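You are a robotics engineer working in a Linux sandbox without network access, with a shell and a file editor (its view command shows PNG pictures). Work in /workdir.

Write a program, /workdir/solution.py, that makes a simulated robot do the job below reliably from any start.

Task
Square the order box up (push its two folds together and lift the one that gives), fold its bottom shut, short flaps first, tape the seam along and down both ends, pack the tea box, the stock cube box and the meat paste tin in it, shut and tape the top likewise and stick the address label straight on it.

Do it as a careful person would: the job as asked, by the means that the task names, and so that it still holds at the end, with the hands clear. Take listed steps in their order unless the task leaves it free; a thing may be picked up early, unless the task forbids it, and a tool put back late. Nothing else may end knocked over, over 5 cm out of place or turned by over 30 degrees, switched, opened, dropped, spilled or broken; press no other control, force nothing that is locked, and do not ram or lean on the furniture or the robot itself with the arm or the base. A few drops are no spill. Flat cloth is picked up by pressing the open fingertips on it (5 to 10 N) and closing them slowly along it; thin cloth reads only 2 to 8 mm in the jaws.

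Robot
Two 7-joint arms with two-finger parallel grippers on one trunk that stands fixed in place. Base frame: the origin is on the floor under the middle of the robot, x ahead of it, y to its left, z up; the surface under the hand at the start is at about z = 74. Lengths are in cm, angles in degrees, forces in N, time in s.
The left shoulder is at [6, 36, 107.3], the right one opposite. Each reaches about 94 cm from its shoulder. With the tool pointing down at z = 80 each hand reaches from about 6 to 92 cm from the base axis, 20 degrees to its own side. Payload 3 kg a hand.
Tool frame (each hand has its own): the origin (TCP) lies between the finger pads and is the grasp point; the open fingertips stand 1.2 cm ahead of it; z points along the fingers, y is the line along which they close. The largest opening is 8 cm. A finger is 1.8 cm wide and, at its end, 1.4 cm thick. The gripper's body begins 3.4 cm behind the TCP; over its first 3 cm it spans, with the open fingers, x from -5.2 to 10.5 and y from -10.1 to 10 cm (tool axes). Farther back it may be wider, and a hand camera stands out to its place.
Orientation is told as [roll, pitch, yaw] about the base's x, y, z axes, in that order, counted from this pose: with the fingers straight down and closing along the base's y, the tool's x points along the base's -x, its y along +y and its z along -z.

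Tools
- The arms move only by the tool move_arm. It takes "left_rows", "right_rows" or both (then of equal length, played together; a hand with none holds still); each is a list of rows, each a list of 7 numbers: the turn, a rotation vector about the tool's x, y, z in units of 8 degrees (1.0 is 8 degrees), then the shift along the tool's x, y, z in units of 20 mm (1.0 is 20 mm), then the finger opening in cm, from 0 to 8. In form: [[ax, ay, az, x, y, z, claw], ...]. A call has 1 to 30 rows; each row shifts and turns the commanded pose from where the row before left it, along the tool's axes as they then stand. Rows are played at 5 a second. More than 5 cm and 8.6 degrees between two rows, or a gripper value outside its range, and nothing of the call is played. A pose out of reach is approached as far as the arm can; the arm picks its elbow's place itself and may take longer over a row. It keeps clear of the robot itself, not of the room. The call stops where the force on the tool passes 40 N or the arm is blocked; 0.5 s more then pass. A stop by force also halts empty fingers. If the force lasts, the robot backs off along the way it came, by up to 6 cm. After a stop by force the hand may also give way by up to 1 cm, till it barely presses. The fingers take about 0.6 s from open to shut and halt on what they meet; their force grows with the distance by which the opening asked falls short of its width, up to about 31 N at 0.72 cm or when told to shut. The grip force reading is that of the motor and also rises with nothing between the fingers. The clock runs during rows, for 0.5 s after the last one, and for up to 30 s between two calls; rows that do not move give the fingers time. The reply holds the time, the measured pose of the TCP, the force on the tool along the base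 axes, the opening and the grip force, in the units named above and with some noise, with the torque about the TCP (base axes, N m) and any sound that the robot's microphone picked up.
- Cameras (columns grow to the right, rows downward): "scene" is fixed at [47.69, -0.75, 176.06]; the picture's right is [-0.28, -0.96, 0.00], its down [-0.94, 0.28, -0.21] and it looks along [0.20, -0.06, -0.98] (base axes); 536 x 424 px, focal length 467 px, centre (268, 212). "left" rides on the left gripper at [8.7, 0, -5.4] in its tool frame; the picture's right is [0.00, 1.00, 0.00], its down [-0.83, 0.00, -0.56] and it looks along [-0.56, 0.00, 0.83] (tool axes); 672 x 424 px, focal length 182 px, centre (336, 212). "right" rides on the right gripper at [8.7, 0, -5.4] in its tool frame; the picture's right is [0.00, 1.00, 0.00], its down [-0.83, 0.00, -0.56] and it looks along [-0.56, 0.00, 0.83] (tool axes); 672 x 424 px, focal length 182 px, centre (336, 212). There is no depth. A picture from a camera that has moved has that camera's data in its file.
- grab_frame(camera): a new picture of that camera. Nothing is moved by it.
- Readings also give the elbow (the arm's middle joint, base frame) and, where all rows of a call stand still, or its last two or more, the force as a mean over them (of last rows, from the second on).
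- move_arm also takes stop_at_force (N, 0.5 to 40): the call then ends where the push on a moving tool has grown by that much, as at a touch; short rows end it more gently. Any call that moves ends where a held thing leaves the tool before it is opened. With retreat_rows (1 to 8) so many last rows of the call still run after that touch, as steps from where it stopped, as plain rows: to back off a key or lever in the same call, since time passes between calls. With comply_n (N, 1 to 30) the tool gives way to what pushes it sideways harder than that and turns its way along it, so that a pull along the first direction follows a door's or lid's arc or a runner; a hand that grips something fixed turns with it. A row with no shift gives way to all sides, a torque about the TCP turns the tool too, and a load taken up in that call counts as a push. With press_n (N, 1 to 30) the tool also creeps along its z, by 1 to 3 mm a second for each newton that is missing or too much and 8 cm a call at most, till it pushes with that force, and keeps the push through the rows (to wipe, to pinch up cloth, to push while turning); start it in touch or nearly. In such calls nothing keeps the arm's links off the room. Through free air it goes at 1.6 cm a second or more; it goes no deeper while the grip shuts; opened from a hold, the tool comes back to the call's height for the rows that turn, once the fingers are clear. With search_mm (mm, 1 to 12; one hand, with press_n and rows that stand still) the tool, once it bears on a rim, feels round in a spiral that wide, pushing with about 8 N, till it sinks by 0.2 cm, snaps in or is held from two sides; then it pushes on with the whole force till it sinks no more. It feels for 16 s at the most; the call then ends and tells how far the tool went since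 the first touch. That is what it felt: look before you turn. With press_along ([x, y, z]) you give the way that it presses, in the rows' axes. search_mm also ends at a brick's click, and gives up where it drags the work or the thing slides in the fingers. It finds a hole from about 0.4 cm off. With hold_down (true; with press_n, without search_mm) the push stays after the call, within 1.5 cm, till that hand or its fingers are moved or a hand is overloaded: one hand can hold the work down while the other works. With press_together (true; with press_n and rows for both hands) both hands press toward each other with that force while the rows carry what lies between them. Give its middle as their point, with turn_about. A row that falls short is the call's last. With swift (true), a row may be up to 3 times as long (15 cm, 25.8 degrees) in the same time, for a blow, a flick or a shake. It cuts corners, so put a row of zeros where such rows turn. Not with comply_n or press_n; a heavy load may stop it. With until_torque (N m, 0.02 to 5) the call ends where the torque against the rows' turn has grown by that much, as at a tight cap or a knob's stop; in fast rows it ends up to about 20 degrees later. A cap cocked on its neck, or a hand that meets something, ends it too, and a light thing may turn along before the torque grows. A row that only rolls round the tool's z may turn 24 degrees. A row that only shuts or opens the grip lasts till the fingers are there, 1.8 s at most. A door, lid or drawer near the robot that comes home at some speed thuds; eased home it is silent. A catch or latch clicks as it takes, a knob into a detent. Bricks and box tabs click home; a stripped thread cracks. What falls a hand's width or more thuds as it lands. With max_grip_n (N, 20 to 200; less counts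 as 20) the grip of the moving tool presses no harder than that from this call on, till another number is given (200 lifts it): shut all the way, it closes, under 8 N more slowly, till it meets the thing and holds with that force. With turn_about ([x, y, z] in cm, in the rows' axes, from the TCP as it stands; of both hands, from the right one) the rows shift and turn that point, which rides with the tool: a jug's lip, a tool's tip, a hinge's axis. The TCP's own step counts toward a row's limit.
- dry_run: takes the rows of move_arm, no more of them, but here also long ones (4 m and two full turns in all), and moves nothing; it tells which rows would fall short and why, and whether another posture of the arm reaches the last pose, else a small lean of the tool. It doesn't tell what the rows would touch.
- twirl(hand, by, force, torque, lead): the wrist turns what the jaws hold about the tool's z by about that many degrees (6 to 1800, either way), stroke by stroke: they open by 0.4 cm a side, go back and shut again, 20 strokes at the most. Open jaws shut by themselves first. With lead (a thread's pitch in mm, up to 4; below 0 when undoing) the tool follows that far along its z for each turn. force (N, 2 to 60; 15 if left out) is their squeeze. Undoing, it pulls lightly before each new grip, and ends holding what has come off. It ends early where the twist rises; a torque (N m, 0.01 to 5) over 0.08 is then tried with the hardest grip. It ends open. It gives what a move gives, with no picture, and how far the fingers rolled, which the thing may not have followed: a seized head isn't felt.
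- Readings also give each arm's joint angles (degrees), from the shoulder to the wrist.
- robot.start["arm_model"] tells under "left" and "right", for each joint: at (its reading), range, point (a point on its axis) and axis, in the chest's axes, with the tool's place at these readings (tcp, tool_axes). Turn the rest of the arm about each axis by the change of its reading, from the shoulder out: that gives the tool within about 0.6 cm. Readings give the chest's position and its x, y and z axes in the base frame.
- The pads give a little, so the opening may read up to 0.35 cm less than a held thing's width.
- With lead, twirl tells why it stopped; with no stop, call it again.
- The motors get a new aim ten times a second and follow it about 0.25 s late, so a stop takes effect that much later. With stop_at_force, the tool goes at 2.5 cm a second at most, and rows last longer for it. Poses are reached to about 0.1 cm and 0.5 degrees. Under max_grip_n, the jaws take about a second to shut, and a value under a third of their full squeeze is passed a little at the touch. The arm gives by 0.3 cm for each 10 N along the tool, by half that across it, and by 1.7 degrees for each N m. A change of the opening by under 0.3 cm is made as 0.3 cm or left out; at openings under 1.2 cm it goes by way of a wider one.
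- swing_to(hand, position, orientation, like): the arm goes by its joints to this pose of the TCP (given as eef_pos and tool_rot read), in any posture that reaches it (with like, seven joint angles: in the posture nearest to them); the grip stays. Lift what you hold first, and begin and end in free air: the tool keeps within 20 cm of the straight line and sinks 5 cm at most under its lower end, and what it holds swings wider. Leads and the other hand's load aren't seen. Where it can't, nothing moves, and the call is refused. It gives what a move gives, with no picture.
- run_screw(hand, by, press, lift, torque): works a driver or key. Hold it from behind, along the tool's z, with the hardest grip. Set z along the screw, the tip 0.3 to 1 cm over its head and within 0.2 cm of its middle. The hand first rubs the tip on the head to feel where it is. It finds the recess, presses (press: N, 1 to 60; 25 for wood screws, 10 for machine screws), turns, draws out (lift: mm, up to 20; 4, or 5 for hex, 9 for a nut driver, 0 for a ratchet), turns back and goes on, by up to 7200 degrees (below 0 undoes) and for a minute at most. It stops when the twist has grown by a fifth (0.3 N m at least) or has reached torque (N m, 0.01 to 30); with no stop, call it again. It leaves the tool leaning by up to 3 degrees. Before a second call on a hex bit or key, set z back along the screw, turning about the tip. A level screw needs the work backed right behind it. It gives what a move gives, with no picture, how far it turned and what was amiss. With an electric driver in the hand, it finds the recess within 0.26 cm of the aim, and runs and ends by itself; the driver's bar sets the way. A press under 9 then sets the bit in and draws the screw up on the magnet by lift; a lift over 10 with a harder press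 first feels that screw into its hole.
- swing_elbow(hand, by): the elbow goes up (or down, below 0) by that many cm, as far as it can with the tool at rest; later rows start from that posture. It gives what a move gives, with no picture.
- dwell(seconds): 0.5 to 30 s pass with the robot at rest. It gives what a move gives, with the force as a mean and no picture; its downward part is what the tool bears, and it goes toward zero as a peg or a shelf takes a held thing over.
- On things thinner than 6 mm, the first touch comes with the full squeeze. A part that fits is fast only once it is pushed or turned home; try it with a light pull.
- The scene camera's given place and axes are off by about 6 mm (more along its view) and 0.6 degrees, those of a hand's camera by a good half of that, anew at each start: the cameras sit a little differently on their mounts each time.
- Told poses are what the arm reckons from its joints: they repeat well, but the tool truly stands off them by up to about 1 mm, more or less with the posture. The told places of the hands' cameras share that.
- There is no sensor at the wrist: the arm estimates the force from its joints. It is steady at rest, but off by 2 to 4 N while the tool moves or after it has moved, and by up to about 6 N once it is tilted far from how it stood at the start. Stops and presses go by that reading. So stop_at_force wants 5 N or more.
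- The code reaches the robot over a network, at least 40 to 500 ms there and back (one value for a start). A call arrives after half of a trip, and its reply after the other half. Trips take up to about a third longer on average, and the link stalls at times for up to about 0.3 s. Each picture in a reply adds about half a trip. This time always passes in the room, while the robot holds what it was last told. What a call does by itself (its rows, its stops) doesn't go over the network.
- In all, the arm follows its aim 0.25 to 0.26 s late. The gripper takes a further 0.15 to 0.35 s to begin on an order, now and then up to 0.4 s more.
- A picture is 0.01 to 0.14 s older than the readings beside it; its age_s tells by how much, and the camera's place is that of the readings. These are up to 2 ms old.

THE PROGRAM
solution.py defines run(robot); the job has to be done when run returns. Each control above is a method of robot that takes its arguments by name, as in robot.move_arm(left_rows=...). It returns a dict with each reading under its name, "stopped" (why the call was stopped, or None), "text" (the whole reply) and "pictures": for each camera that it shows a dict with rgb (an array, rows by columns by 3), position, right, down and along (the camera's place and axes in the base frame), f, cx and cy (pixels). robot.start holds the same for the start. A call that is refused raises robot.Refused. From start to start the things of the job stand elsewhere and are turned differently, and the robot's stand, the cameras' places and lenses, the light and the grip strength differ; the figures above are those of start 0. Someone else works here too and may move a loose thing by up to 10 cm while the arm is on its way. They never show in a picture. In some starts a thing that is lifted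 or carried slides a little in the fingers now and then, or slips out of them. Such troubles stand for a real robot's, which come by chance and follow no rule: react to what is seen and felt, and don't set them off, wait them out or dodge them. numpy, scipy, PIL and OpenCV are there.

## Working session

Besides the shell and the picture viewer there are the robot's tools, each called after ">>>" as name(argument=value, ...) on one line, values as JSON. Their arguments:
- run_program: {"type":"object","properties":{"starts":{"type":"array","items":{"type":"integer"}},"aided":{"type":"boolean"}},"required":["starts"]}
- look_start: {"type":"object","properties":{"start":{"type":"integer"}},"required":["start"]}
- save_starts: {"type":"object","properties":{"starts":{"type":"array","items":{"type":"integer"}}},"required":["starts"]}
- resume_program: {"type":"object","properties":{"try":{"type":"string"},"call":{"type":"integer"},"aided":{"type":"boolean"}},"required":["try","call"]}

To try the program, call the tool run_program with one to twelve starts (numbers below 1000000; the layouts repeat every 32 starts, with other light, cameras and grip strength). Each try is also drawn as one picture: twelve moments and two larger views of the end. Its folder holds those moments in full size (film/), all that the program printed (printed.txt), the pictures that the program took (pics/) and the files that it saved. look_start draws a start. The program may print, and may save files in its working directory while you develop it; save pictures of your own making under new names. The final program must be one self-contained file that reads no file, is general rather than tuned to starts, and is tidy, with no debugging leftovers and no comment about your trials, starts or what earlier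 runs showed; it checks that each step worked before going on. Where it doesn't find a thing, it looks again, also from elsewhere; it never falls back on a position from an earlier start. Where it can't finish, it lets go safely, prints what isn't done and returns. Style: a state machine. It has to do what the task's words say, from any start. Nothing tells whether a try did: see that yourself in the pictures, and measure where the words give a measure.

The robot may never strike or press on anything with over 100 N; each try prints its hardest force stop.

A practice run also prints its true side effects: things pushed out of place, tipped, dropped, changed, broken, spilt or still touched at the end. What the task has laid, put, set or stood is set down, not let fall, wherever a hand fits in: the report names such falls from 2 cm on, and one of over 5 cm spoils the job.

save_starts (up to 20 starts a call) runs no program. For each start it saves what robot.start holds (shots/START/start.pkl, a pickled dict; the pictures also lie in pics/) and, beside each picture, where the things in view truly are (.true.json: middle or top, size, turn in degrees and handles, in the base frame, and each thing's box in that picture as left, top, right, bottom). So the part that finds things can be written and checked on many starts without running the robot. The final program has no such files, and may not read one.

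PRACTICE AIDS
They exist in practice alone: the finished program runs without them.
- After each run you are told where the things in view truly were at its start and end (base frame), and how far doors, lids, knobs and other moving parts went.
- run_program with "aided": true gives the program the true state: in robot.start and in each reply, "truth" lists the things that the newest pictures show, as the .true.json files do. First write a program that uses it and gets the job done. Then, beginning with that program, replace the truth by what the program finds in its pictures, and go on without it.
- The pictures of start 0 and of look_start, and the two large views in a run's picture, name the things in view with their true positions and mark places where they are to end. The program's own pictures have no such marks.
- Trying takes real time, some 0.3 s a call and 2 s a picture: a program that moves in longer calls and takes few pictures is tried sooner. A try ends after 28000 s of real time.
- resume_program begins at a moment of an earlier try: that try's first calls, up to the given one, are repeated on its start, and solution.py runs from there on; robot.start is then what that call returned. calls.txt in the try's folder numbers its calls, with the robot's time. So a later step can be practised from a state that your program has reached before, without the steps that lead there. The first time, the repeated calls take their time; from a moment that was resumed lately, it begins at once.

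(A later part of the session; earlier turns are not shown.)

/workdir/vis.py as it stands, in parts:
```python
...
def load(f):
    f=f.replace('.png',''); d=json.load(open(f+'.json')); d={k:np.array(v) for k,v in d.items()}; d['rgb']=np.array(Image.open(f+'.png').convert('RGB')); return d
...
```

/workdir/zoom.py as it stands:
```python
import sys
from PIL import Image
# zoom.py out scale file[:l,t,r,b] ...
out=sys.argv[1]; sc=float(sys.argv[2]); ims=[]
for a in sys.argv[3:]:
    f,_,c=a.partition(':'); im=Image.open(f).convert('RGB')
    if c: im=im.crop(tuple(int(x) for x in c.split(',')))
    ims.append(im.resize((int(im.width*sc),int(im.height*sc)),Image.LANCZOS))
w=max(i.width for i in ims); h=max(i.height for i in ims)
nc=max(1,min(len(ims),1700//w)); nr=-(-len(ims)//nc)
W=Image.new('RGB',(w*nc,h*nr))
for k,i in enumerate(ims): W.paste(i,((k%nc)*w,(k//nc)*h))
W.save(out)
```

>>> run_program(starts=[0,15,29,5,16,3], aided=true)

```text
start 0: the program ran to its end; ended at 652 s after 325 calls; force stops 0; side effects: none; picture: runs/062_start0/film.png
truly, at the start (base frame, cm): order box middle [66.7, -2.1, 74.2], turned -97.0 degrees; tea box middle [49.4, 14.7, 76.0], turned -91.0 degrees; order box inside top [62.3, -1.6, 82.8], turned -97.0 degrees; stock cube box middle [72.5, -39.1, 75.4], turned 44.0 degrees; meat paste tin middle [61.5, -39.3, 75.9], turned 168.0 degrees; address label middle [55.6, 28.2, 81.5], turned -74.0 degrees; label feeder middle [58.1, 28.9, 77.7], turned -74.0 degrees; order box left bottom flap middle [58.2, 2.5, 74.9], turned to 0.0 degrees (shut 90.0, open 0.0); order box back bottom flap middle [55.2, -17.8, 75.2], turned to 0.0 degrees (shut 90.0, open 0.0); order box back wall middle [64.5, -19.0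, 75.2], turned to 178.0 degrees (shut 90.0, open 0.0); order box left wall middle [67.1, 1.3, 74.9], turned to 2.0 degrees (shut 90.0, open 0.0); order box front bottom flap middle [57.4, -0.9, 74.2], turned to 0.0 degrees (shut 90.0, open 0.0); order box back top flap middle [73.8, -20.2, 75.2], turned to 0.0 degrees (shut 90.0, open 0.0); order box left top flap middle [76.0, 0.2, 74.9], turned to 0.0 degrees (shut 90.0, open 0.0); order box front top flap middle [76.0, -3.4, 74.2], turned to 0.0 degrees (shut 90.0, open 0.0)
truly, at the end (base frame, cm): order box middle [60.6, -18.2, 79.2], turned 168.0 degrees; address label middle [57.0, 28.5, 81.5], turned -74.0 degrees; order box right top flap middle [54.3, -7.9, 83.8], turned to 91.0 degrees (shut 90.0, open 0.0); order box front top flap middle [61.4, -13.9, 84.3], turned to 90.2 degrees (shut 90.0, open 0.0); order box back top flap middle [62.6, -5.3, 84.3], turned to 90.3 degrees (shut 90.0, open 0.0); order box right wall middle [50.1, -7.1, 79.2], turned to 87.8 degrees (shut 90.0, open 0.0); order box back wall middle [63.4, -1.0, 79.2], turned to 92.2 degrees (shut 90.0, open 0.0); label feeder middle [58.1, 28.9, 77.7], turned -74.0 degrees; order box left top flap middle [69.7, -11.4, 83.8], turned to 90.9 degrees (shut 90.0, open 0.0)
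truly, parts that move: order box left bottom flap turns from 90 (shut) to 0 (open) degrees: 0 at the start, 0 to 152.4 on the way, 89.7 at the end; order box back bottom flap turns from 90 (shut) to 0 (open) degrees: 0 at the start, -1.5 to 90.4 on the way, 90 at the end; order box back wall turns from 90 (shut) to 0 (open) degrees: 178 at the start, 47.8 to 178 on the way, 92.2 at the end; order box left wall turns from 90 (shut) to 0 (open) degrees: 2 at the start, 2 to 132.2 on the way, 87.8 at the end; order box front bottom flap turns from 90 (shut) to 0 (open) degrees: 0 at the start, -1.5 to 90.3 on the way, 90 at the end; order box back top flap turns from 90 (shut) to 0 (open) degrees: 0 at the start, -0.2 to 90.3 on the way, 90.3 at the end; order box left top flap turns from 90 (shut) to 0 (open) degrees: 0 at the start, 0 to 158.5 on the way, 90.9 at the end; order box front top flap turns from 90 (shut) to 0 (open) degrees: 0 at the start, -0.9 to 90.3 on the way, 90.2 at the end
The order is packed, taped and labelled.

start 15: the program ran to its end; ended at 302 s after 148 calls; force stops 0; side effects: none; picture: runs/062_start15/film.png
truly, at the start (base frame, cm): order box middle [73.5, 4.5, 74.2], turned -90.0 degrees; tea box middle [89.2, 20.9, 76.0], turned -167.0 degrees; order box inside top [69.0, 4.5, 82.8], turned -90.0 degrees; stock cube box middle [84.7, -28.7, 75.4], turned -149.0 degrees; meat paste tin middle [73.6, -31.4, 75.9], turned -178.0 degrees; address label middle [79.5, 33.0, 81.5], turned -90.0 degrees; order box back bottom flap middle [64.1, -12.5, 75.2], turned to 0.0 degrees (shut 90.0, open 0.0); order box left bottom flap middle [64.5, 8.0, 74.9], turned to 0.0 degrees (shut 90.0, open 0.0); order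 box front bottom flap middle [64.1, 4.5, 74.2], turned to 0.0 degrees (shut 90.0, open 0.0); order box back wall middle [73.5, -12.5, 75.2], turned to 178.0 degrees (shut 90.0, open 0.0); order box left wall middle [73.5, 8.0, 74.9], turned to 2.0 degrees (shut 90.0, open 0.0); label feeder middle [82.1, 33.0, 77.7], turned -90.0 degrees; red tape gun middle [76.9, -45.1, 76.9], turned 10.0 degrees
truly, at the end (base frame, cm): order box middle [65.0, -16.2, 79.2], turned -166.0 degrees; tea box middle [89.2, 20.9, 76.0], turned -167.0 degrees; stock cube box middle [84.7, -28.7, 75.4], turned -149.0 degrees; meat paste tin middle [73.6, -31.4, 75.9], turned -178.0 degrees; address label middle [79.5, 33.0, 81.5], turned -90.0 degrees; order box back top flap middle [60.1, 0.5, 88.6], turned to 0.3 degrees (shut 90.0, open 0.0); order box right top flap middle [50.8, -10.9, 88.2], turned to 1.1 degrees (shut 90.0, open 0.0); order box front top flap middle [65.0, -16.2, 88.6], turned to 0.3 degrees (shut 90.0, open 0.0); order box back wall middle [60.1, 0.5, 79.2], turned to 92.0 degrees (shut 90.0, open 0.0); order box right wall middle [50.8, -10.9, 79.2], turned to 88.0 degrees (shut 90.0, open 0.0); order box left top flap middle [74.3, -4.8, 88.2], turned to 0.6 degrees (shut 90.0, open 0.0); order box right bottom flap middle [54.9, -9.7, 74.8], turned to 93.4 degrees (shut 90.0, open 0.0); order box back bottom flap middle [61.2, -3.7, 74.2], turned to 90.3 degrees (shut 90.0, open 0.0)
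truly, parts that move: order box back bottom flap turns from 90 (shut) to 0 (open) degrees: 0 at the start, -1.5 to 90.4 on the way, 90.3 at the end; order box left bottom flap turns from 90 (shut) to 0 (open) degrees: 0 at the start, 0 to 150.7 on the way, 90 at the end; order box front bottom flap turns from 90 (shut) to 0 (open) degrees: 0 at the start, -1.5 to 90.3 on the way, 90.2 at the end; order box back wall turns from 90 (shut) to 0 (open) degrees: 178 at the start, 46.9 to 178 on the way, 92 at the end; order box left wall turns from 90 (shut) to 0 (open) degrees: 2 at the start, 2 to 133.1 on the way, 88 at the end; order box left top flap turns from 90 (shut) to 0 (open) degrees: 0 at the start, -0.8 to 0.9 on the way, 0.6 at the end; order box right bottom flap turns from 90 (shut) to 0 (open) degrees: -0 at the start, -0 to 170 on the way, 93.4 at the end; order box right wall turns from 90 (shut) to 0 (open) degrees: 2 at the start, 2 to 133.1 on the way, 88 at the end
SETBACK pack there is no room to take the stock cube box

start 29: the program ran to its end; ended at 474 s after 198 calls; force stops 1, the hardest at 40 N; side effects: none; picture: runs/062_start29/film.png
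truly, at the start (base frame, cm): order box middle [71.6, -2.2, 74.2], turned -90.0 degrees; tea box middle [58.2, 22.6, 76.0], turned 95.0 degrees; order box inside top [67.2, -2.1, 82.8], turned -90.0 degrees; stock cube box middle [73.7, -35.8, 75.4], turned -1.0 degrees; meat paste tin middle [65.4, -34.1, 75.9], turned 1.0 degrees; address label middle [68.3, 19.9, 81.5], turned -73.0 degrees; order box back bottom flap middle [62.1, -19.1, 75.2], turned to 0.0 degrees (shut 90.0, open 0.0); order box back wall middle [71.5, -19.1, 75.2], turned to 178.0 degrees (shut 90.0, open 0.0); label feeder middle [70.8, 20.6, 77.7], turned -73.0 degrees; order box back top flap middle [80.9, -19.2, 75.2], turned to 0.0 degrees (shut 90.0, open 0.0); order box front bottom flap middle [62.2, -2.1, 74.2], turned to 0.0 degrees (shut 90.0, open 0.0); order box left bottom flap middle [62.6, 1.4, 74.9], turned to 0.0 degrees (shut 90.0, open 0.0); order box left wall middle [71.6, 1.4, 74.9], turned to 2.0 degrees (shut 90.0, open 0.0); red tape gun middle [77.9, -53.4, 76.9], turned 9.0 degrees
truly, at the end (base frame, cm): order box middle [64.4, -19.2, 79.2], turned -167.0 degrees; tea box middle [58.4, 28.3, 76.0], turned 95.0 degrees; stock cube box middle [59.0, -11.9, 76.1], turned 105.0 degrees; meat paste tin middle [62.4, -5.6, 76.5], turned 63.0 degrees; address label middle [67.8, 22.6, 81.5], turned -77.0 degrees; label feeder middle [70.4, 23.2, 77.7], turned -77.0 degrees; order box back wall middle [59.8, -2.5, 79.2], turned to 92.2 degrees (shut 90.0, open 0.0); order box right top flap middle [50.3, -13.7, 88.2], turned to 0.0 degrees (shut 90.0, open 0.0); order box front top flap middle [64.4, -19.3, 88.6], turned to -0.8 degrees (shut 90.0, open 0.0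); order box back top flap middle [59.8, -2.5, 88.6], turned to 0.5 degrees (shut 90.0, open 0.0); order box back bottom flap middle [60.8, -6.7, 74.2], turned to 90.3 degrees (shut 90.0, open 0.0); order box right wall middle [50.3, -13.7, 79.2], turned to 87.8 degrees (shut 90.0, open 0.0); order box left bottom flap middle [69.8, -9.2, 74.6], turned to 90.0 degrees (shut 90.0, open 0.0); order box left wall middle [74.0, -8.0, 79.2], turned to 87.8 degrees (shut 90.0, open 0.0); order box left top flap middle [74.0, -8.0, 88.2], turned to 0.0 degrees (shut 90.0, open 0.0); order box right bottom flap middle [54.4, -12.5, 74.6], turned to 90.0 degrees (shut 90.0, open 0.0)
truly, parts that move: order box back bottom flap turns from 90 (shut) to 0 (open) degrees: 0 at the start, 0 to 90.4 on the way, 90.3 at the end; order box back wall turns from 90 (shut) to 0 (open) degrees: 178 at the start, 47.9 to 178 on the way, 92.2 at the end; order box back top flap turns from 90 (shut) to 0 (open) degrees: 0 at the start, -0.1 to 0.9 on the way, 0.5 at the end; order box front bottom flap turns from 90 (shut) to 0 (open) degrees: 0 at the start, 0 to 90.3 on the way, 90.2 at the end; order box left bottom flap turns from 90 (shut) to 0 (open) degrees: 0 at the start, 0 to 157.6 on the way, 90 at the end; order box left wall turns from 90 (shut) to 0 (open) degrees: 2 at the start, 2 to 132.1 on the way, 87.8 at the end; order box right bottom flap turns from 90 (shut) to 0 (open) degrees: -0 at the start, -0 to 161.5 on the way, 90 at the end; order box left top flap turns from 90 (shut) to 0 (open) degrees: 0 at the start, 0 to 0 on the way, 0 at the end
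SETBACK pack the hand came down on the tea box

start 5: the program ran to its end; ended at 373 s after 171 calls; force stops 0; side effects: order box front top is still touched; picture: runs/062_start5/film.png
truly, at the start (base frame, cm): order box middle [70.2, 3.5, 74.2], turned -81.0 degrees; tea box middle [76.8, 41.4, 76.0], turned 133.0 degrees; order box inside top [65.8, 2.8, 82.8], turned -81.0 degrees; stock cube box middle [82.4, -30.4, 75.4], turned 27.0 degrees; meat paste tin middle [66.6, -32.1, 75.9], turned -68.0 degrees; address label middle [71.6, 24.6, 81.5], turned -78.0 degrees; label feeder middle [74.1, 25.2, 77.7], turned -78.0 degrees; order box back bottom flap middle [63.6, -14.7, 75.2], turned to 0.0 degrees (shut 90.0, open 0.0); order box back wall middle [72.9, -13.2, 75.2], turned to 178.0 degrees (shut 90.0, open 0.0); order box back top flap middle [82.1, -11.8, 75.2], turned to 0.0 degrees (shut 90.0, open 0.0); order box left wall middle [69.6, 7.0, 74.9], turned to 2.0 degrees (shut 90.0, open 0.0); order box left bottom flap middle [60.8, 5.6, 74.9], turned to 0.0 degrees (shut 90.0, open 0.0); red tape gun middle [81.8, -46.2, 76.9], turned -2.0 degrees; order box left top flap middle [78.5, 8.4, 74.9], turned to 0.0 degrees (shut 90.0, open 0.0); order box front bottom flap middle [60.9, 2.1, 74.2], turned to 0.0 degrees (shut 90.0, open 0.0); order box front top flap middle [79.5, 5.0, 74.2], turned to 0.0 degrees (shut 90.0, open 0.0)
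truly, at the end (base frame, cm): order box middle [64.7, -16.3, 79.2], turned -164.0 degrees; tea box middle [76.8, 41.4, 76.0], turned 133.0 degrees; stock cube box middle [59.0, -9.1, 76.1], turned 106.0 degrees; meat paste tin middle [66.6, -32.1, 75.9], turned -68.0 degrees; address label middle [71.6, 24.6, 81.5], turned -78.0 degrees; order box front top flap middle [64.7, -16.4, 88.6], turned to -0.7 degrees (shut 90.0, open 0.0); order box front bottom flap middle [63.6, -12.1, 74.2], turned to 90.2 degrees (shut 90.0, open 0.0); red tape gun middle [81.8, -46.4, 76.9], turned -2.0 degrees; order box right bottom flap middle [54.5, -10.0, 74.6], turned to 89.9 degrees (shut 90.0, open 0.0); order box left bottom flap middle [69.7, -6.1, 74.6], turned to 89.9 degrees (shut 90.0, open 0.0); order box right wall middle [50.3, -11.3, 79.2], turned to 87.8 degrees (shut 90.0, open 0.0); order box right top flap middle [50.4, -11.3, 88.2], turned to 0.5 degrees (shut 90.0, open 0.0); order box left wall middle [73.8, -4.7, 79.2], turned to 87.8 degrees (shut 90.0, open 0.0); order box back bottom flap middle [60.6, -3.9, 74.2], turned to 90.2 degrees (shut 90.0, open 0.0); order box left top flap middle [73.8, -4.8, 88.2], turned to 0.2 degrees (shut 90.0, open 0.0); order box back top flap middle [59.5, 0.2, 88.6], turned to 0.5 degrees (shut 90.0, open 0.0)
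truly, parts that move: order box back bottom flap turns from 90 (shut) to 0 (open) degrees: 0 at the start, -1.1 to 90.3 on the way, 90.2 at the end; order box back wall turns from 90 (shut) to 0 (open) degrees: 178 at the start, 47.8 to 178 on the way, 92.2 at the end; order box back top flap turns from 90 (shut) to 0 (open) degrees: 0 at the start, -0.4 to 0.9 on the way, 0.5 at the end; order box left wall turns from 90 (shut) to 0 (open) degrees: 2 at the start, 2 to 132.2 on the way, 87.8 at the end; order box left bottom flap turns from 90 (shut) to 0 (open) degrees: 0 at the start, 0 to 149.2 on the way, 89.9 at the end; order box left top flap turns from 90 (shut) to 0 (open) degrees: 0 at the start, -0.7 to 1.1 on the way, 0.2 at the end; order box front bottom flap turns from 90 (shut) to 0 (open) degrees: 0 at the start, -1.2 to 90.3 on the way, 90.2 at the end; order box front top flap turns from 90 (shut) to 0 (open) degrees: 0 at the start, -1.7 to 1.3 on the way, -0.7 at the end
SETBACK pack the hand came down on the meat paste tin

start 16: the program ran to its end; ended at 59 s after 37 calls; force stops 0; side effects: none; picture: runs/062_start16/film.png
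truly, at the start (base frame, cm): order box middle [70.5, -13.4, 74.2], turned -75.0 degrees; tea box middle [56.9, 13.1, 76.0], turned 18.0 degrees; order box inside top [66.2, -14.6, 82.8], turned -75.0 degrees; stock cube box middle [50.0, -26.9, 75.4], turned -180.0 degrees; meat paste tin middle [51.2, -36.1, 75.9], turned -25.0 degrees; address label middle [80.0, 16.4, 81.5], turned -90.0 degrees; order box back bottom flap middle [65.8, -32.3, 75.2], turned to 0.0 degrees (shut 90.0, open 0.0); order box back wall middle [74.8, -29.9, 75.2], turned to 178.0 degrees (shut 90.0, open 0.0); order box front bottom flap middle [61.4, -15.8, 74.2], turned to 0.0 degrees (shut 90.0, open 0.0); order box left bottom flap middle [60.9, -12.3, 74.9], turned to 0.0 degrees (shut 90.0, open 0.0); order box back top flap middle [83.9, -27.5, 75.2], turned to 0.0 degrees (shut 90.0, open 0.0); order box left wall middle [69.6, -10.0, 74.9], turned to 2.0 degrees (shut 90.0, open 0.0); red tape gun middle [71.7, -57.3, 76.9], turned -2.0 degrees; order box front top flap middle [79.6, -11.1, 74.2], turned to 0.0 degrees (shut 90.0, open 0.0); order box left top flap middle [78.3, -7.8, 74.9], turned to 0.0 degrees (shut 90.0, open 0.0); label feeder middle [82.6, 16.4, 77.7], turned -90.0 degrees
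truly, at the end (base frame, cm): order box middle [73.5, -24.0, 74.2], turned -75.0 degrees; tea box middle [56.9, 13.1, 76.0], turned 18.0 degrees; stock cube box middle [50.0, -26.9, 75.4], turned -180.0 degrees; meat paste tin middle [51.2, -36.1, 75.9], turned -25.0 degrees; address label middle [80.0, 16.4, 81.5], turned -90.0 degrees; order box back wall middle [75.4, -31.4, 89.7], turned to 116.9 degrees (shut 90.0, open 0.0); order box back bottom flap middle [66.4, -33.8, 89.7], turned to -0.0 degrees (shut 90.0, open 0.0); order box left wall middle [71.3, -15.9, 82.0], turned to 63.1 degrees (shut 90.0, open 0.0); order box left bottom flap middle [62.6, -18.3, 82.0], turned to -0.0 degrees (shut 90.0, open 0.0); order box right bottom flap middle [68.9, -41.8, 81.9], turned to -0.0 degrees (shut 90.0, open 0.0); order box right wall middle [77.6, -39.4, 81.9], turned to 63.1 degrees (shut 90.0, open 0.0); order box left top flap middle [80.0, -13.6, 82.0], turned to -0.0 degrees (shut 90.0, open 0.0); order box back top flap middle [84.5, -28.9, 89.7], turned to -0.0 degrees (shut 90.0, open 0.0); order box right top flap middle [86.3, -37.1, 81.9], turned to -0.0 degrees (shut 90.0, open 0.0); red tape gun middle [71.7, -57.3, 76.9], turned -2.0 degrees; order box front bottom flap middle [64.4, -26.4, 74.2], turned to 0.1 degrees (shut 90.0, open 0.0)
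truly, parts that move: order box back bottom flap turns from 90 (shut) to 0 (open) degrees: 0 at the start, 0 to 0 on the way, -0 at the end; order box back wall turns from 90 (shut) to 0 (open) degrees: 178 at the start, 47.4 to 178 on the way, 116.9 at the end; order box front bottom flap turns from 90 (shut) to 0 (open) degrees: 0 at the start, 0 to 0.1 on the way, 0.1 at the end; order box left bottom flap turns from 90 (shut) to 0 (open) degrees: 0 at the start, 0 to 0 on the way, -0 at the end; order box back top flap turns from 90 (shut) to 0 (open) degrees: 0 at the start, 0 to 0 on the way, -0 at the end; order box left wall turns from 90 (shut) to 0 (open) degrees: 2 at the start, 2 to 132.6 on the way, 63.1 at the end; order box front top flap turns from 90 (shut) to 0 (open) degrees: 0 at the start, 0 to 0 on the way, 0 at the end; order box left top flap turns from 90 (shut) to 0 (open) degrees: 0 at the start, 0 to 0 on the way, -0 at the end
SETBACK stand_on_end an arm did not reach its place

start 3: the program ran to its end; ended at 469 s after 209 calls; force stops 0; side effects: order box left top is still touched; order box right top is still touched; picture: runs/062_start3/film.png
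truly, at the start (base frame, cm): tea box middle [54.5, 20.3, 76.0], turned 1.0 degrees; order box inside top [54.2, -5.7, 82.8], turned -84.0 degrees; stock cube box middle [69.7, -36.7, 75.4], turned 3.0 degrees; meat paste tin middle [54.3, -42.4, 75.9], turned 104.0 degrees; address label middle [81.0, 15.6, 81.5], turned -84.0 degrees; order box back bottom flap middle [51.2, -23.1, 75.2], turned to 0.0 degrees (shut 90.0, open 0.0); order box back wall middle [60.6, -22.1, 75.2], turned to 178.0 degrees (shut 90.0, open 0.0); order box left bottom flap middle [49.3, -2.7, 74.9], turned to 0.0 degrees (shut 90.0, open 0.0); order box left wall middle [58.2, -1.7, 74.9], turned to 2.0 degrees (shut 90.0, open 0.0); order box front bottom flap middle [49.3, -6.3, 74.2], turned to 0.0 degrees (shut 90.0, open 0.0); order box back top flap middle [69.9, -21.0, 75.2], turned to 0.0 degrees (shut 90.0, open 0.0); order box left top flap middle [67.2, -0.7, 74.9], turned to 0.0 degrees (shut 90.0, open 0.0); order box front top flap middle [68.0, -4.1, 74.2], turned to 0.0 degrees (shut 90.0, open 0.0); label feeder middle [83.6, 15.9, 77.7], turned -84.0 degrees; red tape gun middle [66.1, -59.2, 76.9], turned -5.0 degrees
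truly, at the end (base frame, cm): order box middle [60.5, -18.1, 79.2], turned 168.0 degrees; tea box middle [63.0, -12.7, 76.6], turned -102.0 degrees; order box inside top [62.3, -9.6, 74.8], turned 168.0 degrees; stock cube box middle [58.1, -9.3, 76.1], turned 79.0 degrees; meat paste tin middle [64.4, -4.8, 76.5], turned -122.0 degrees; address label middle [81.0, 15.6, 81.5], turned -84.0 degrees; order box left top flap middle [69.6, -11.3, 84.1], turned to 86.9 degrees (shut 90.0, open 0.0); order box right top flap middle [54.2, -7.8, 84.6], turned to 81.4 degrees (shut 90.0, open 0.0); order box left wall middle [73.9, -12.0, 79.2], turned to 87.8 degrees (shut 90.0, open 0.0); order box right wall middle [50.0, -7.1, 79.2], turned to 87.8 degrees (shut 90.0, open 0.0); order box left bottom flap middle [69.6, -11.3, 74.6], turned to 89.9 degrees (shut 90.0, open 0.0); order box right bottom flap middle [54.3, -7.8, 74.6], turned to 89.9 degrees (shut 90.0, open 0.0); order box back top flap middle [63.4, -1.1, 88.6], turned to 0.6 degrees (shut 90.0, open 0.0); order box front top flap middle [60.5, -18.1, 88.6], turned to -0.1 degrees (shut 90.0, open 0.0); order box back wall middle [63.4, -1.0, 79.2], turned to 92.2 degrees (shut 90.0, open 0.0); order box leaflet middle [96.0, -16.9, 87.3], turned -76.0 degrees
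truly, parts that move: order box back bottom flap turns from 90 (shut) to 0 (open) degrees: 0 at the start, 0 to 90.4 on the way, 90.2 at the end; order box back wall turns from 90 (shut) to 0 (open) degrees: 178 at the start, 47.3 to 178 on the way, 92.2 at the end; order box left bottom flap turns from 90 (shut) to 0 (open) degrees: 0 at the start, 0 to 160.7 on the way, 89.9 at the end; order box left wall turns from 90 (shut) to 0 (open) degrees: 2 at the start, 2 to 132.7 on the way, 87.8 at the end; order box front bottom flap turns from 90 (shut) to 0 (open) degrees: 0 at the start, 0 to 90.5 on the way, 90.2 at the end; order box back top flap turns from 90 (shut) to 0 (open) degrees: 0 at the start, 0 to 0.8 on the way, 0.6 at the end; order box left top flap turns from 90 (shut) to 0 (open) degrees: 0 at the start, 0 to 86.9 on the way, 86.9 at the end; order box front top flap turns from 90 (shut) to 0 (open) degrees: 0 at the start, -0.6 to 1.3 on the way, -0.1 at the end
SETBACK fold_short_flaps the short flaps jammed
```

```bash
cd /workdir; for d in runs/062_*; do echo "#### $d"; grep -c . $d/log.txt; grep -E '^==' $d/log.txt | tr '\n' ' ' | sed 's/== //g;s/call //g'; echo; tail -5 $d/log.txt | cut -c1-260; done
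```

```text
#### runs/062_start0
323
survey 0 t0 square 21 t16 stand_on_end 33 t48 fold_short_flaps 47 t77 turn_lengthwise 57 t103 fold_long_flaps 67 t119 tape 76 t137 turn_upright 121 t236 pack 138 t278 pack 155 t314 pack 172 t349 turn_lengthwise 189 t384 fold_short_flaps 199 t401 fold_long_flaps 209 t426 tape 219 t450 label 266 t551 smooth_label 282 t582 
322 t648 l[57.8,25.9,13.2] F[1,1,-2] w7.95  
323 t651 l[49.0,12.4,39.0] F[1,2,-1] w7.95 r[49.0,-31.5,39.0] F[1,0,2] w8.01  
   BOX shut [62.0,-9.6,-11.9] bbf90 btf90 fbf90 ftf90 lbf90 ltf91 lw88 rbf90 rtf91 ([60.6, -18.2, 79.2], 168.0, 90)
   THING label [57.0, 28.5, 81.5] -74.0 0
END bbf90 btf90 fbf90 ftf90 lbf90 ltf91 lw88 rbf90 rtf91 ([60.6, -18.2, 79.2], 168.0, 90)
#### runs/062_start15
144
survey 0 t0 square 21 t18 stand_on_end 34 t53 fold_short_flaps 48 t82 turn_lengthwise 58 t108 fold_long_flaps 69 t132 tape 78 t150 turn_upright 125 t251 pack 145 t297 
146 t301 l[49.5,14.1,38.9] F[0,-1,1] w8.00 r[49.4,-30.0,38.9] F[2,1,0] w8.00  
   BOX open [62.6,-7.8,14.5] bbf90 fbf90 lbf90 lw88 rbf93 ([65.0, -16.2, 79.2], -166.0, 90)
   THING stock cube box [84.7, -28.7, 75.4] -149.0 0
SETBACK there is no room to take the stock cube box
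END bbf90 fbf90 lbf90 lw88 rbf93 ([65.0, -16.2, 79.2], -166.0, 90)
#### runs/062_start16
32
survey 0 t0 square 21 t17 stand_on_end 33 t52 
34 t55 l[61.0,-4.5,39.0] F[1,1,2] w7.99 r[61.1,-48.4,39.0] F[0,2,1] w7.99  
   BOX lying [74.5,-27.9,15.0] lw63 ([73.5, -24.0, 74.2], -75.0, 0)
37 t59 l[68.4,-10.9,30.1] F[1,-1,1] w4.51 r[75.0,-47.4,30.6] F[-3,-1,2] w4.51  
SETBACK an arm did not reach its place
END lw63 ([73.5, -24.0, 74.2], -75.0, 0)
#### runs/062_start29
198
survey 0 t0 square 21 t25 stand_on_end 33 t63 fold_short_flaps 47 t98 turn_lengthwise 57 t126 fold_long_flaps 68 t152 tape 77 t174 turn_upright 123 t293 pack 143 t344 pack 150 t359 pack 167 t402 pack 184 t444 pack 191 t462 
   THING tea box [58.4, 28.3, 76.0] 95.0 0
197 t472 l[58.4,28.8,7.7] F[3,0,1] w7.98  
198 t474 l[58.4,28.7,4.1] F[2,1,2] w7.98 q[-15,30,20,129,-24,24,-60] stopped in row 8 (left hand): the force on the tool passed its limit at 40 N (the readings are from after the stop); the commanded pose is now the measured one 
SETBACK the hand came down on the tea box
END bbf90 fbf90 lbf90 lw88 rbf90 ([64.4, -19.2, 79.2], -167.0, 90)
#### runs/062_start3
207
survey 0 t0 square 21 t21 stand_on_end 33 t57 fold_short_flaps 47 t90 turn_lengthwise 57 t118 fold_long_flaps 67 t138 tape 76 t158 turn_upright 123 t268 pack 141 t315 pack 158 t355 pack 175 t395 turn_lengthwise 192 t434 fold_short_flaps 203 t455 
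207 t461 l[43.8,-6.3,24.5] F[-1,-1,2] w7.98 r[80.0,-12.7,24.3] F[-1,2,1] w8.00  
208 t464 l[43.8,-6.3,19.6] F[0,-1,1] w7.98 r[80.0,-12.7,19.3] F[-1,0,0] w8.00  
209 t469 l[51.2,-7.9,12.2] F[-3,2,4] w7.94 r[72.4,-11.0,11.6] F[3,0,2] w7.98  
SETBACK the short flaps jammed
END bbf90 fbf90 lbf90 ltf87 lw88 rbf90 rtf81 ([60.5, -18.1, 79.2], 168.0, 90)
#### runs/062_start5
169
survey 0 t0 square 21 t20 stand_on_end 33 t56 fold_short_flaps 47 t86 turn_lengthwise 57 t114 fold_long_flaps 67 t132 tape 76 t152 turn_upright 120 t255 pack 139 t309 pack 147 t326 pack 164 t362 
   THING meat paste tin [66.6, -32.1, 75.9] -68.0 0
170 t370 r[66.3,-31.4,7.3] F[1,-2,0] w7.97  
171 t373 r[66.7,-31.2,5.2] F[0,-1,-1] w7.97 q[19,35,-13,116,-18,25,93] stopped in row 7 (right hand): the arm was blocked (forearm on something outside); the commanded pose is now the measured one the right forearm leant on something, up to 43 N | hardest pres
SETBACK the hand came down on the meat paste tin
END bbf90 fbf90 lbf90 lw88 rbf90 ([64.7, -16.3, 79.2], -164.0, 90)
```

```bash
cd /workdir; echo 3; grep -A22 'turn_lengthwise call 192' runs/062_start3/log.txt | cut -c1-220; tail -3 runs/062_start3/calls.txt | cut -c1-400; echo 0; grep -A18 '== label' runs/062_start0/log.txt | cut -c1-200; echo 5; tail -12 runs/062_start5/log.txt | cut -c1-330; echo 29; tail -22 runs/062_start29/log.txt | cut -c1-200; grep -h swing runs/062_*/log.txt | wc -l
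```

```text
3
== turn_lengthwise call 192 t434
193 t438 l[49.2,12.7,38.9] F[-1,0,0] w7.98 r[49.0,-31.5,39.0] F[0,0,-2] w7.96  
194 t439 l[48.9,12.3,39.0] F[-1,0,0] w7.98 r[48.9,-31.6,39.1] F[0,0,-1] w7.96  
   BOX open [62.0,-9.5,13.8] bbf90 fbf90 lbf90 lw88 rbf90 ([64.3, -17.8, 79.2], -166.0, 90)
197 t442 r[64.0,-17.8,24.9] F[0,2,2] w5.04  
198 t443 r[64.1,-17.9,16.9] F[0,1,1] w5.04  
199 t447 r[64.0,-17.8,16.9] F[0,0,0] w0.35  
200 t450 r[60.2,-18.1,16.9] F[0,-1,0] w0.35  
201 t452 r[60.2,-18.0,16.9] F[1,0,0] w4.05  
202 t453 r[60.3,-18.1,24.8] F[0,1,1] w4.05  
203 t455 r[62.8,-18.2,28.8] F[0,2,0] w4.05  
== fold_short_flaps call 203 t455
204 t457 l[49.0,12.4,39.0] F[0,0,0] w7.98 r[49.0,-31.6,39.1] F[0,0,1] w8.00  
   BOX open [62.0,-9.5,-11.8] bbf90 fbf90 lbf90 lw88 rbf90 ([60.5, -18.1, 79.2], 168.0, 90)
207 t461 l[43.8,-6.3,24.5] F[-1,-1,2] w7.98 r[80.0,-12.7,24.3] F[-1,2,1] w8.00  
208 t464 l[43.8,-6.3,19.6] F[0,-1,1] w7.98 r[80.0,-12.7,19.3] F[-1,0,0] w8.00  
209 t469 l[51.2,-7.9,12.2] F[-3,2,4] w7.94 r[72.4,-11.0,11.6] F[3,0,2] w7.98  
SETBACK the short flaps jammed
END bbf90 fbf90 lbf90 ltf87 lw88 rbf90 rtf81 ([60.5, -18.1, 79.2], 168.0, 90)
207 461.4 s move_arm
208 464.2 s move_arm
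209 469.3 s move_arm
0
== label call 266 t551
267 t554 l[49.0,12.4,39.0] F[0,2,0] w7.95 r[49.1,-31.6,39.0] F[0,-2,0] w8.01  
   BOX shut [62.0,-9.6,-11.9] bbf90 btf90 fbf90 ftf90 lbf90 ltf91 lw88 rbf90 rtf91 ([60.6, -18.2, 79.2], 168.0, 90)
   THING label [55.6, 28.2, 81.5] -74.0 0
270 t557 l[46.3,25.5,19.9] F[0,0,-1] w4.96  
   THING label [55.6, 28.2, 81.5] -74.0 0
272 t563 l[51.0,26.9,8.7] F[0,0,-1] w4.96  
273 t565 l[51.6,27.1,10.2] F[-1,0,-2] w2.60  
274 t567 l[51.6,27.0,10.2] F[-1,1,2] w0.06  
275 t568 l[51.6,27.0,13.0] F[-1,2,-3] w0.00 q[-91,-37,109,160,-15,-25,-27] stopped in row 3 (left hand): the held thing left the tool; the commanded pose is now the measured one 
276 t571 l[61.9,-5.2,22.4] F[2,2,-1] w0.00  
   BOX shut [62.0,-9.6,-11.9] bbf90 btf90 fbf90 ftf90 lbf90 ltf91 lw88 rbf90 rtf91 ([60.6, -18.2, 79.2], 168.0, 90)
279 t577 l[59.8,-4.7,13.7] F[0,1,0] w0.00  
280 t578 l[59.7,-4.7,13.7] F[0,2,0] w2.49  
281 t581 l[57.7,-4.3,17.3] F[2,2,-1] w2.49  
282 t582 l[57.6,-4.2,25.2] F[1,1,0] w2.49  
== smooth_label call 282 t582
283 t585 l[49.1,12.4,39.0] F[1,0,-1] w7.98 r[49.0,-31.6,39.1] F[1,0,2] w8.01  
284 swing left [6, -22, 24, 137, -1, 46, 30]
5
163 t362 r[59.6,-6.1,25.0] F[0,1,0] w7.38  
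   THING stock cube box [58.9, -9.2, 76.1] 106.0 8
== pack call 164 t362
165 t366 l[48.9,14.1,39.0] F[0,0,0] w8.00 r[48.9,-29.8,39.1] F[1,-1,-2] w7.97  
   BOX open [62.0,-8.0,15.5] bbf90 fbf90 lbf90 lw88 rbf90 ([64.6, -16.3, 79.2], -165.0, 90)
   THING meat paste tin [66.6, -32.1, 75.9] -68.0 0
168 t369 r[66.4,-31.5,14.3] F[1,1,0] w7.97  
   THING meat paste tin [66.6, -32.1, 75.9] -68.0 0
170 t370 r[66.3,-31.4,7.3] F[1,-2,0] w7.97  
171 t373 r[66.7,-31.2,5.2] F[0,-1,-1] w7.97 q[19,35,-13,116,-18,25,93] stopped in row 7 (right hand): the arm was blocked (forearm on something outside); the commanded pose is now the measured one the right forearm leant on something, up to 43 N | hardest press of base, trunk or arm so far: 42 N
SETBACK the hand came down on the meat paste tin
END bbf90 fbf90 lbf90 lw88 rbf90 ([64.7, -16.3, 79.2], -164.0, 90)
29
181 t438 r[62.7,-6.3,4.2] F[0,-1,0] w5.36  
182 t440 r[62.7,-6.3,4.2] F[0,0,2] w6.35  
183 t444 r[62.2,-6.4,25.2] F[0,0,-1] w6.35  
   THING meat paste tin [62.4, -5.6, 76.5] 63.0 5
== pack call 184 t444
185 t450 l[49.1,11.2,39.0] F[3,1,1] w8.00 r[49.3,-32.8,39.0] F[1,2,1] w8.00  
   BOX open [62.2,-10.8,13.5] bbf90 fbf90 lbf90 lw88 rbf90 ([64.4, -19.2, 79.2], -167.0, 90)
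   THING tea box [58.2, 22.6, 76.0] 95.0 0
188 t454 l[58.7,26.2,7.3] F[2,0,0] w0.94  
189 t457 l[58.7,26.1,5.4] F[2,1,1] w0.94 TOUCH 
190 t460 l[58.9,32.0,5.3] F[1,-1,8] w0.92  
191 t462 l[58.8,32.1,23.8] F[3,0,2] w0.94  
== pack call 191 t462
192 t464 l[49.1,11.1,38.9] F[2,0,1] w7.98 r[49.1,-32.9,39.0] F[1,0,1] w8.00  
   BOX open [62.2,-10.8,13.5] bbf90 fbf90 lbf90 lw88 rbf90 ([64.4, -19.2, 79.2], -167.0, 90)
   THING tea box [58.4, 28.3, 76.0] 95.0 0
195 t469 l[58.3,28.8,14.8] F[2,0,2] w7.98  
   THING tea box [58.4, 28.3, 76.0] 95.0 0
197 t472 l[58.4,28.8,7.7] F[3,0,1] w7.98  
198 t474 l[58.4,28.7,4.1] F[2,1,2] w7.98 q[-15,30,20,129,-24,24,-60] stopped in row 8 (left hand): the force on the tool passed its limit at 40 N (the readings are from after the stop); the commanded 
SETBACK the hand came down on the tea box
END bbf90 fbf90 lbf90 lw88 rbf90 ([64.4, -19.2, 79.2], -167.0, 90)
6
```

```bash
cd /workdir; python zoom.py v/a.png 0.62 runs/062_start3/film/11*.png runs/062_start5/film/11*.png runs/062_start29/film/11*.png runs/062_start15/film/11*.png; python -c "
from PIL import Image; print(Image.open('v/a.png').size)"
```

```text
(1584, 248)
```

View /workdir/v/a.png

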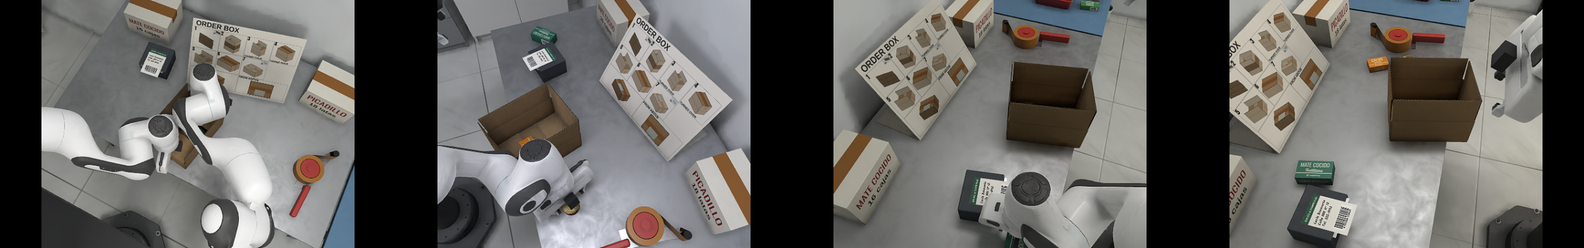

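```bash
cd /workdir; grep -A11 'fold_short_flaps call 199' runs/062_start0/log.txt | cut -c1-220; grep -h swing runs/062_*/log.txt; grep swing runs/062_*/log.txt | cut -d: -f1; python zoom.py v/a.png 1.3 runs/062_start3/film/11*.png  runs/062_start5/film/11*.png runs/062_start29/film/11*.png runs/062_start16/film/11*.png; python - <<'E'
import pickle,numpy as np
for st,n in ((3,203),(0,199),(3,192),(0,189),(3,47)):
    b=pickle.load(open(f'/workdir/runs/062_start{st}/state_{n}.pkl','rb')); r=b['reading']; print(st,n,r['left_joint angles'],r['right_joint angles'])
E
```

```text
== fold_short_flaps call 199 t401
200 t403 l[49.0,12.5,39.0] F[-1,2,-1] w7.95 r[49.2,-31.6,39.1] F[2,0,2] w8.01  
   BOX open [62.0,-9.6,-11.6] bbf90 fbf90 lbf90 lw88 rbf90 ([60.6, -18.2, 79.2], 168.0, 90)
203 t408 l[43.8,-6.5,24.4] F[0,1,0] w7.95 r[80.0,-12.8,24.4] F[1,-1,2] w8.01  
204 t410 l[43.8,-6.5,19.4] F[-1,1,0] w7.95 r[80.0,-12.8,19.4] F[1,0,3] w8.01  
205 t416 l[50.9,-8.1,9.9] F[3,0,4] w8.01 r[72.8,-11.2,9.5] F[-4,-2,4] w8.01  
206 t419 l[48.1,-7.5,7.9] F[6,-2,0] w8.01 r[75.6,-11.7,7.4] F[-5,-1,0] w8.01  
207 t421 l[48.1,-7.5,7.9] F[6,-2,0] w8.01 r[75.6,-11.7,7.4] F[-5,-1,1] w8.01  
208 t424 l[49.1,-7.6,13.3] F[0,1,0] w7.95 r[74.6,-11.8,12.9] F[-2,0,0] w8.01  
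209 t426 l[49.1,-7.6,24.5] F[-2,0,0] w7.95 r[74.7,-11.8,24.6] F[1,0,2] w8.01  
== fold_long_flaps call 209 t426
210 t430 l[49.0,12.5,39.0] F[0,1,1] w7.95 r[49.0,-31.6,39.1] F[1,-1,1] w8.01  
211 swing right [6, -33, 1, 148, -2, 45, 8]
284 swing left [6, -22, 24, 137, -1, 46, 30]
60 swing left [5, -24, 22, 139, 0, 45, 27]
59 swing left [5, -22, 25, 136, -2, 46, 32]
122 swing left [6, -24, 22, 139, 0, 46, 28]
123 swing right [9, -32, 0, 148, -4, 45, 11]
runs/062_start0/log.txt
runs/062_start0/log.txt
runs/062_start15/log.txt
runs/062_start29/log.txt
runs/062_start5/log.txt
runs/062_start5/log.txt
3 203 [8.4, -22.5, 21.4, 137.3, -2.2, 46.5, 30.4] [-30.9, 16.4, 51.8, 111.2, -14.7, 59.6, 21.0]
0 199 [-4.9, -25.2, 33.7, 137.3, 6.0, 46.0, 24.7] [-19.5, 13.6, 39.2, 111.1, -10.2, 58.9, 18.3]
3 192 [22.8, 44.5, 26.1, 68.3, -19.1, 71.3, -27.8] [-29.2, -39.5, 32.5, 147.2, 26.4, 49.5, -13.5]
0 189 [17.4, 47.9, 35.9, 66.5, -27.1, 73.4, -24.5] [-21.8, -36.6, 25.7, 147.5, 20.0, 47.4, -9.3]
3 47 [13.3, 22.0, -10.6, 106.6, 83.0, 89.1, 87.3] [-26.7, 29.0, 12.6, 97.6, 65.0, 104.6, 116.2]
```

View /workdir/v/a.png

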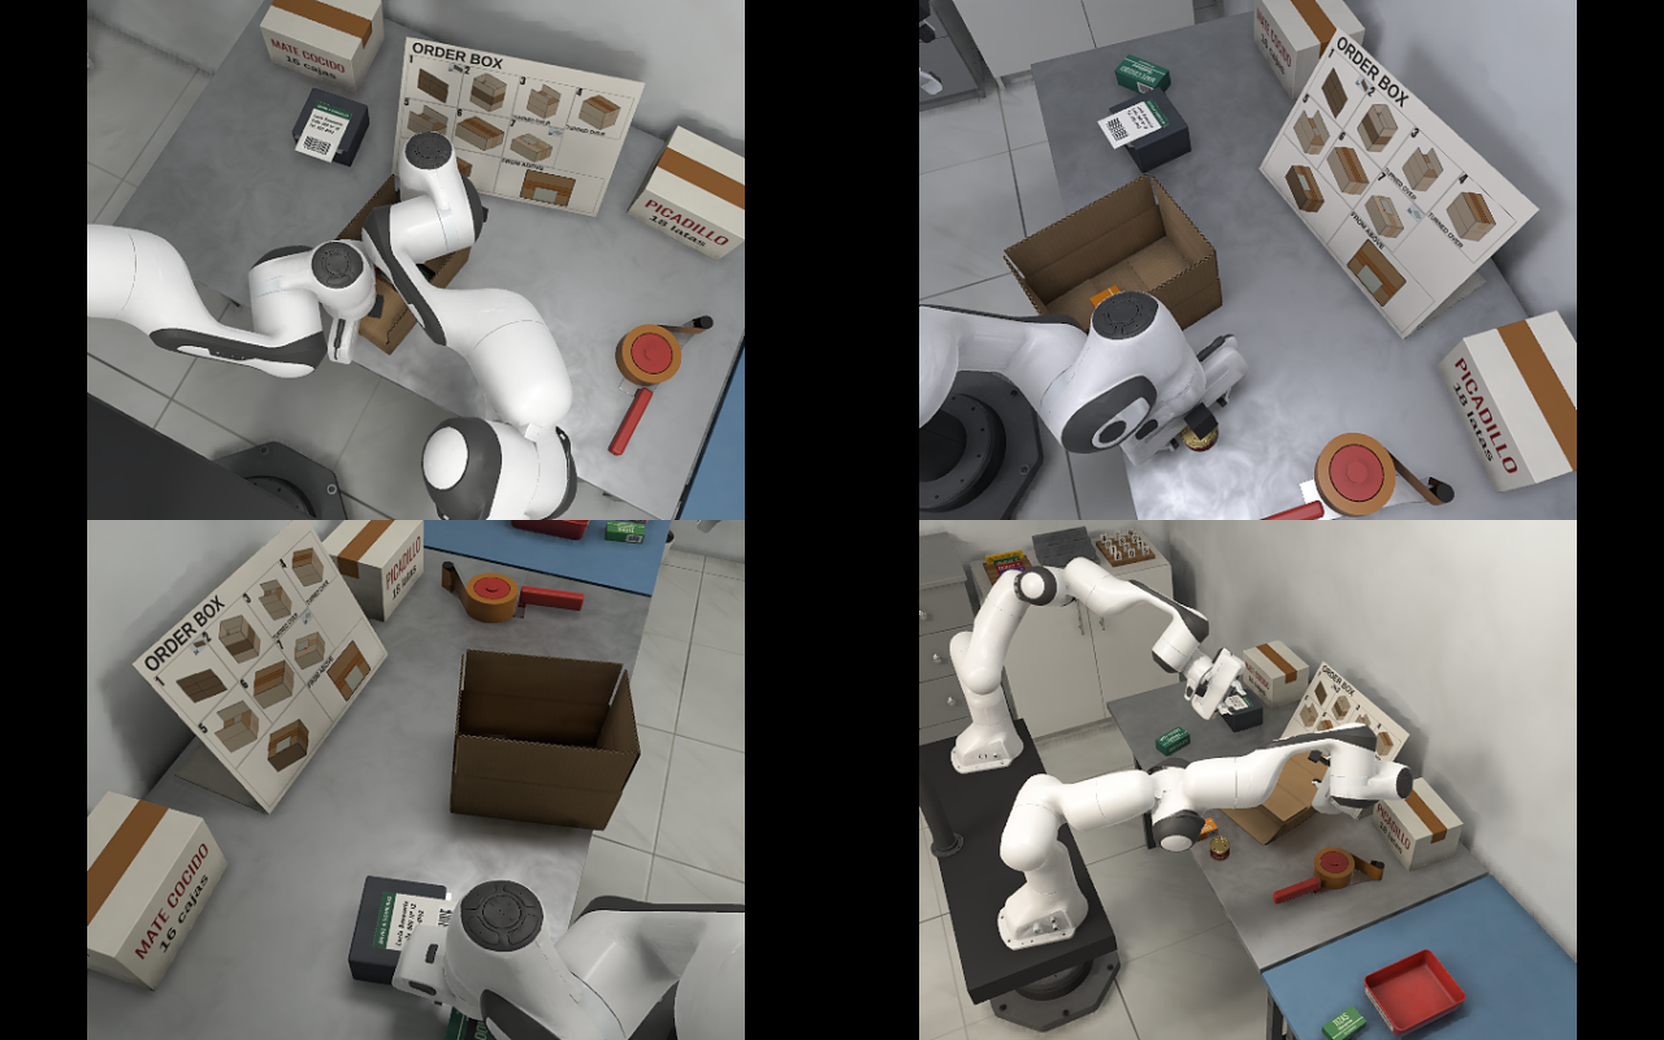

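```bash
cd /workdir; cat k3.py | head -60; echo ......; cat k4.py | head -50; cat lay.py | head -40; python -c "
import pickle,numpy as np
S=pickle.load(open('shots/2/start.pkl','rb')); m=S['arm_model']['right']
for k,v in m.items(): print(k,np.round(v,1).tolist() if not isinstance(v,str) else v)"
```

```text
from kin import *
import itertools
exec(open('src/a_base.py').read().split('# ------------------------------------------------------------------ motion')[0])
def pointing_down(swing, tilt=0.0): return rot(Z, swing) @ TOOL_DOWN @ rot(Y, -tilt)
def joint6(h,q):
    a=ARM[h]; R=np.eye(3); t=np.zeros(3)
    for i in range(6):
        p=R@a.pt[i]+t; ax=R@a.ax[i]
        if i==4: fore=ax
        Q=Rot.from_rotvec(a.ax[i]*np.radians(q[i]-a.at[i])).as_matrix(); t=t+R@(a.pt[i]-Q@a.pt[i]); R=R@Q
    return p,ax,fore
def housing(h,q,sign):
    p,ax,fore=joint6(h,q); ax=ax*sign; u=np.cross(ax,fore)
    pts=[]
    for s in np.arange(-5,9.6,1.0):
        r=4.8 if s<2 else 5.3 if s<8 else 4.6
        for a in range(0,360,10): pts.append(p+s*ax+r*(cosd(a)*u+sind(a)*fore))
    return np.array(pts)
def flapclear(pts,box,top=18.8,near=0):
    L=(pts-box.centre)@np.column_stack([box.along,box.across,Z])
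    dz=np.maximum(L[:,2]-top,0)
    out={}
    for n,(i,c,hl) in dict(near=(0,-12.2,8.5),far=(0,12.2,8.5),left=(1,8.7,12),right=(1,-8.7,12)).items():
        d=np.sqrt((L[:,i]-c)**2+np.maximum(abs(L[:,1-i])-hl,0)**2+dz**2)
        close=(abs(L[:,i]-c)<0.7)&(abs(L[:,1-i])<hl)
        out[n]=round(float(min(d.min(),(L[close,2]-top).min() if close.any() else 99)),1)
    return out
if __name__=='__main__':
    box=Spot(62,-6.3,-14.3)
    q=np.array([34,39,-7,108,-28,20,-20.]); p,ax,fore=joint6('right',q); print(p-[0,0,74],ax,fore)
    off=np.array([66.1,-4.3,81.8])-ARM['right'].fk(q)[0]
    for sg in (1,-1): print(sg,flapclear(housing('right',q,sg)+off,box))
......
from k3 import *
def outline(opening):
    P=itertools.product
    body=P((-2.2,2.2),(-10,10),(-3.4,-10)); block=P((-5.2,),(-1.5,1.5),(-4.6,-8)); cam=P((8,10.5),(-1.5,1.5),(-4.6,-7.5))
    return np.array([*body,*block,*cam],float)
def ev(h,box,al,ac,hh,side,tilt,lean,dyaw=0,q0=None):
    R=rot(box.across,lean)@pointing_down(box.yaw-90*side+dyaw,tilt); p=box.point(al,ac,hh)
    q=q0 or ([20,30,0,110,0,60,0] if h=='right' else [-20,30,0,110,0,60,0])
    for k in np.linspace(0,1,5):
        q,e=ARM[h].ik((p+(1-k)*20*Z,rot(box.across,lean*k)@pointing_down((box.yaw-90*side+dyaw)*min(1,k*2),tilt*k)),q,30)
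    L=(p+outline(6)@R.T-box.centre)@np.column_stack([box.along,box.across,Z])
    return q.round().astype(int).tolist(),round(e,1),flapclear(housing(h,q,1),box),'hand',round(12-abs(L[:,0]).max(),1),round(8.5-L[:,1].max(),1),round(8.5+L[:,1].min(),1)
if __name__=='__main__':
  for box in (Spot(62,-6,-14),Spot(62,-16,-14),Spot(62,2,-14),Spot(62,-6,10)):
    print(box)
    print(' old cube',*ev('right',box,3.6,2.4,3.2,-1,0,-20))
    print(' cube near',*ev('right',box,-3.3,2.4,3.2,-1,0,20))
    print(' tin t18',*ev('right',box,1.4,4.6,3.6,-1,18,0))
    print(' tin t18 l8',*ev('right',box,0.4,4.6,3.8,-1,18,8))
    print(' tin up',*ev('right',box,1.4,3,3.6,-1,0,0))
    print(' tin camleft t18',*ev('right',box,1.4,-4.6,3.6,1,18,0))
    print(' tea',*ev('left',box,1.7,-2.65,3.85,1,0,0))
    print(' tea camright',*ev('left',box,1.7,2.65,3.85,-1,0,0))
import pickle,numpy as np,json
def layout(k):
    T={}
    for c in ('scene','left','right'):
        d=json.load(open(f'/workdir/shots/{k}/pics/000_{c}.true.json'))
        for x in (d if isinstance(d,list) else d.get('things',d)): T[x['name']]=x
    if 'order box' in T: t=T['order box']; a=t['yaw']+90; c=np.array(t['centre'][:2]); off=-8.5
    else:
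        t=T['order box left wall']; a=np.degrees(np.arctan2(-t['axis'][1],-t['axis'][0])); c=np.array(t['centre'][:2]); off=-12
    r=np.radians(a); u=np.array([np.cos(r),np.sin(r)]); v=np.array([-u[1],u[0]])
    return T,c+off*v,a,u,v
if __name__=='__main__':
  for k in range(32):
    T,M,a,u,v=layout(k)
    o=f"{k:2d} M({M[0]:.0f},{M[1]:3.0f}) a{a:3.0f}"
    for n in ('tea box','label feeder','stock cube box','meat paste tin','red tape gun','order box leaflet'):
        if n in T: d=np.array(T[n]['centre'][:2])-M; o+=f" {n.split()[-1 if 'leaf' in n else 0][:2]}({d@u:3.0f},{d@v:3.0f})"
    print(o)
at [9.4, 1.4, 4.6, 114.5, -0.2, 64.2, 14.1]
range [[-164.0, 164.0], [-99.0, 99.0], [-164.0, 164.0], [6.0, 174.0], [-164.0, 164.0], [-33.0, 179.0], [-209.0, 119.0]]
point [[6.0, -36.0, 0.0], [6.0, -36.0, 0.0], [6.7, -35.9, 31.6], [14.7, -33.9, 31.4], [51.8, -24.6, 22.1], [51.8, -24.6, 22.1], [60.3, -22.5, 11.4]]
axis [[0.0, 0.0, 1.0], [-0.2, 1.0, 0.0], [0.0, 0.0, 1.0], [-0.2, 1.0, 0.0], [0.9, 0.2, -0.4], [-0.2, 1.0, -0.0], [-0.0, -0.0, -1.0]]Traceback (most recent call last):
  File "<string>", line 4, in <module>
    for k,v in m.items(): print(k,np.round(v,1).tolist() if not isinstance(v,str) else v)
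                                  ~~~~~~~~^^^^^
    return _wrapfunc(a, 'round', decimals=decimals, out=out)
    return _wrapit(obj, method, *args, **kwds)
    result = getattr(arr, method)(*args, **kwds)
numpy._core._exceptions._UFuncOutputCastingError: Cannot cast ufunc 'multiply' output from dtype('float64') to dtype('bool') with casting rule 'same_kind'
```

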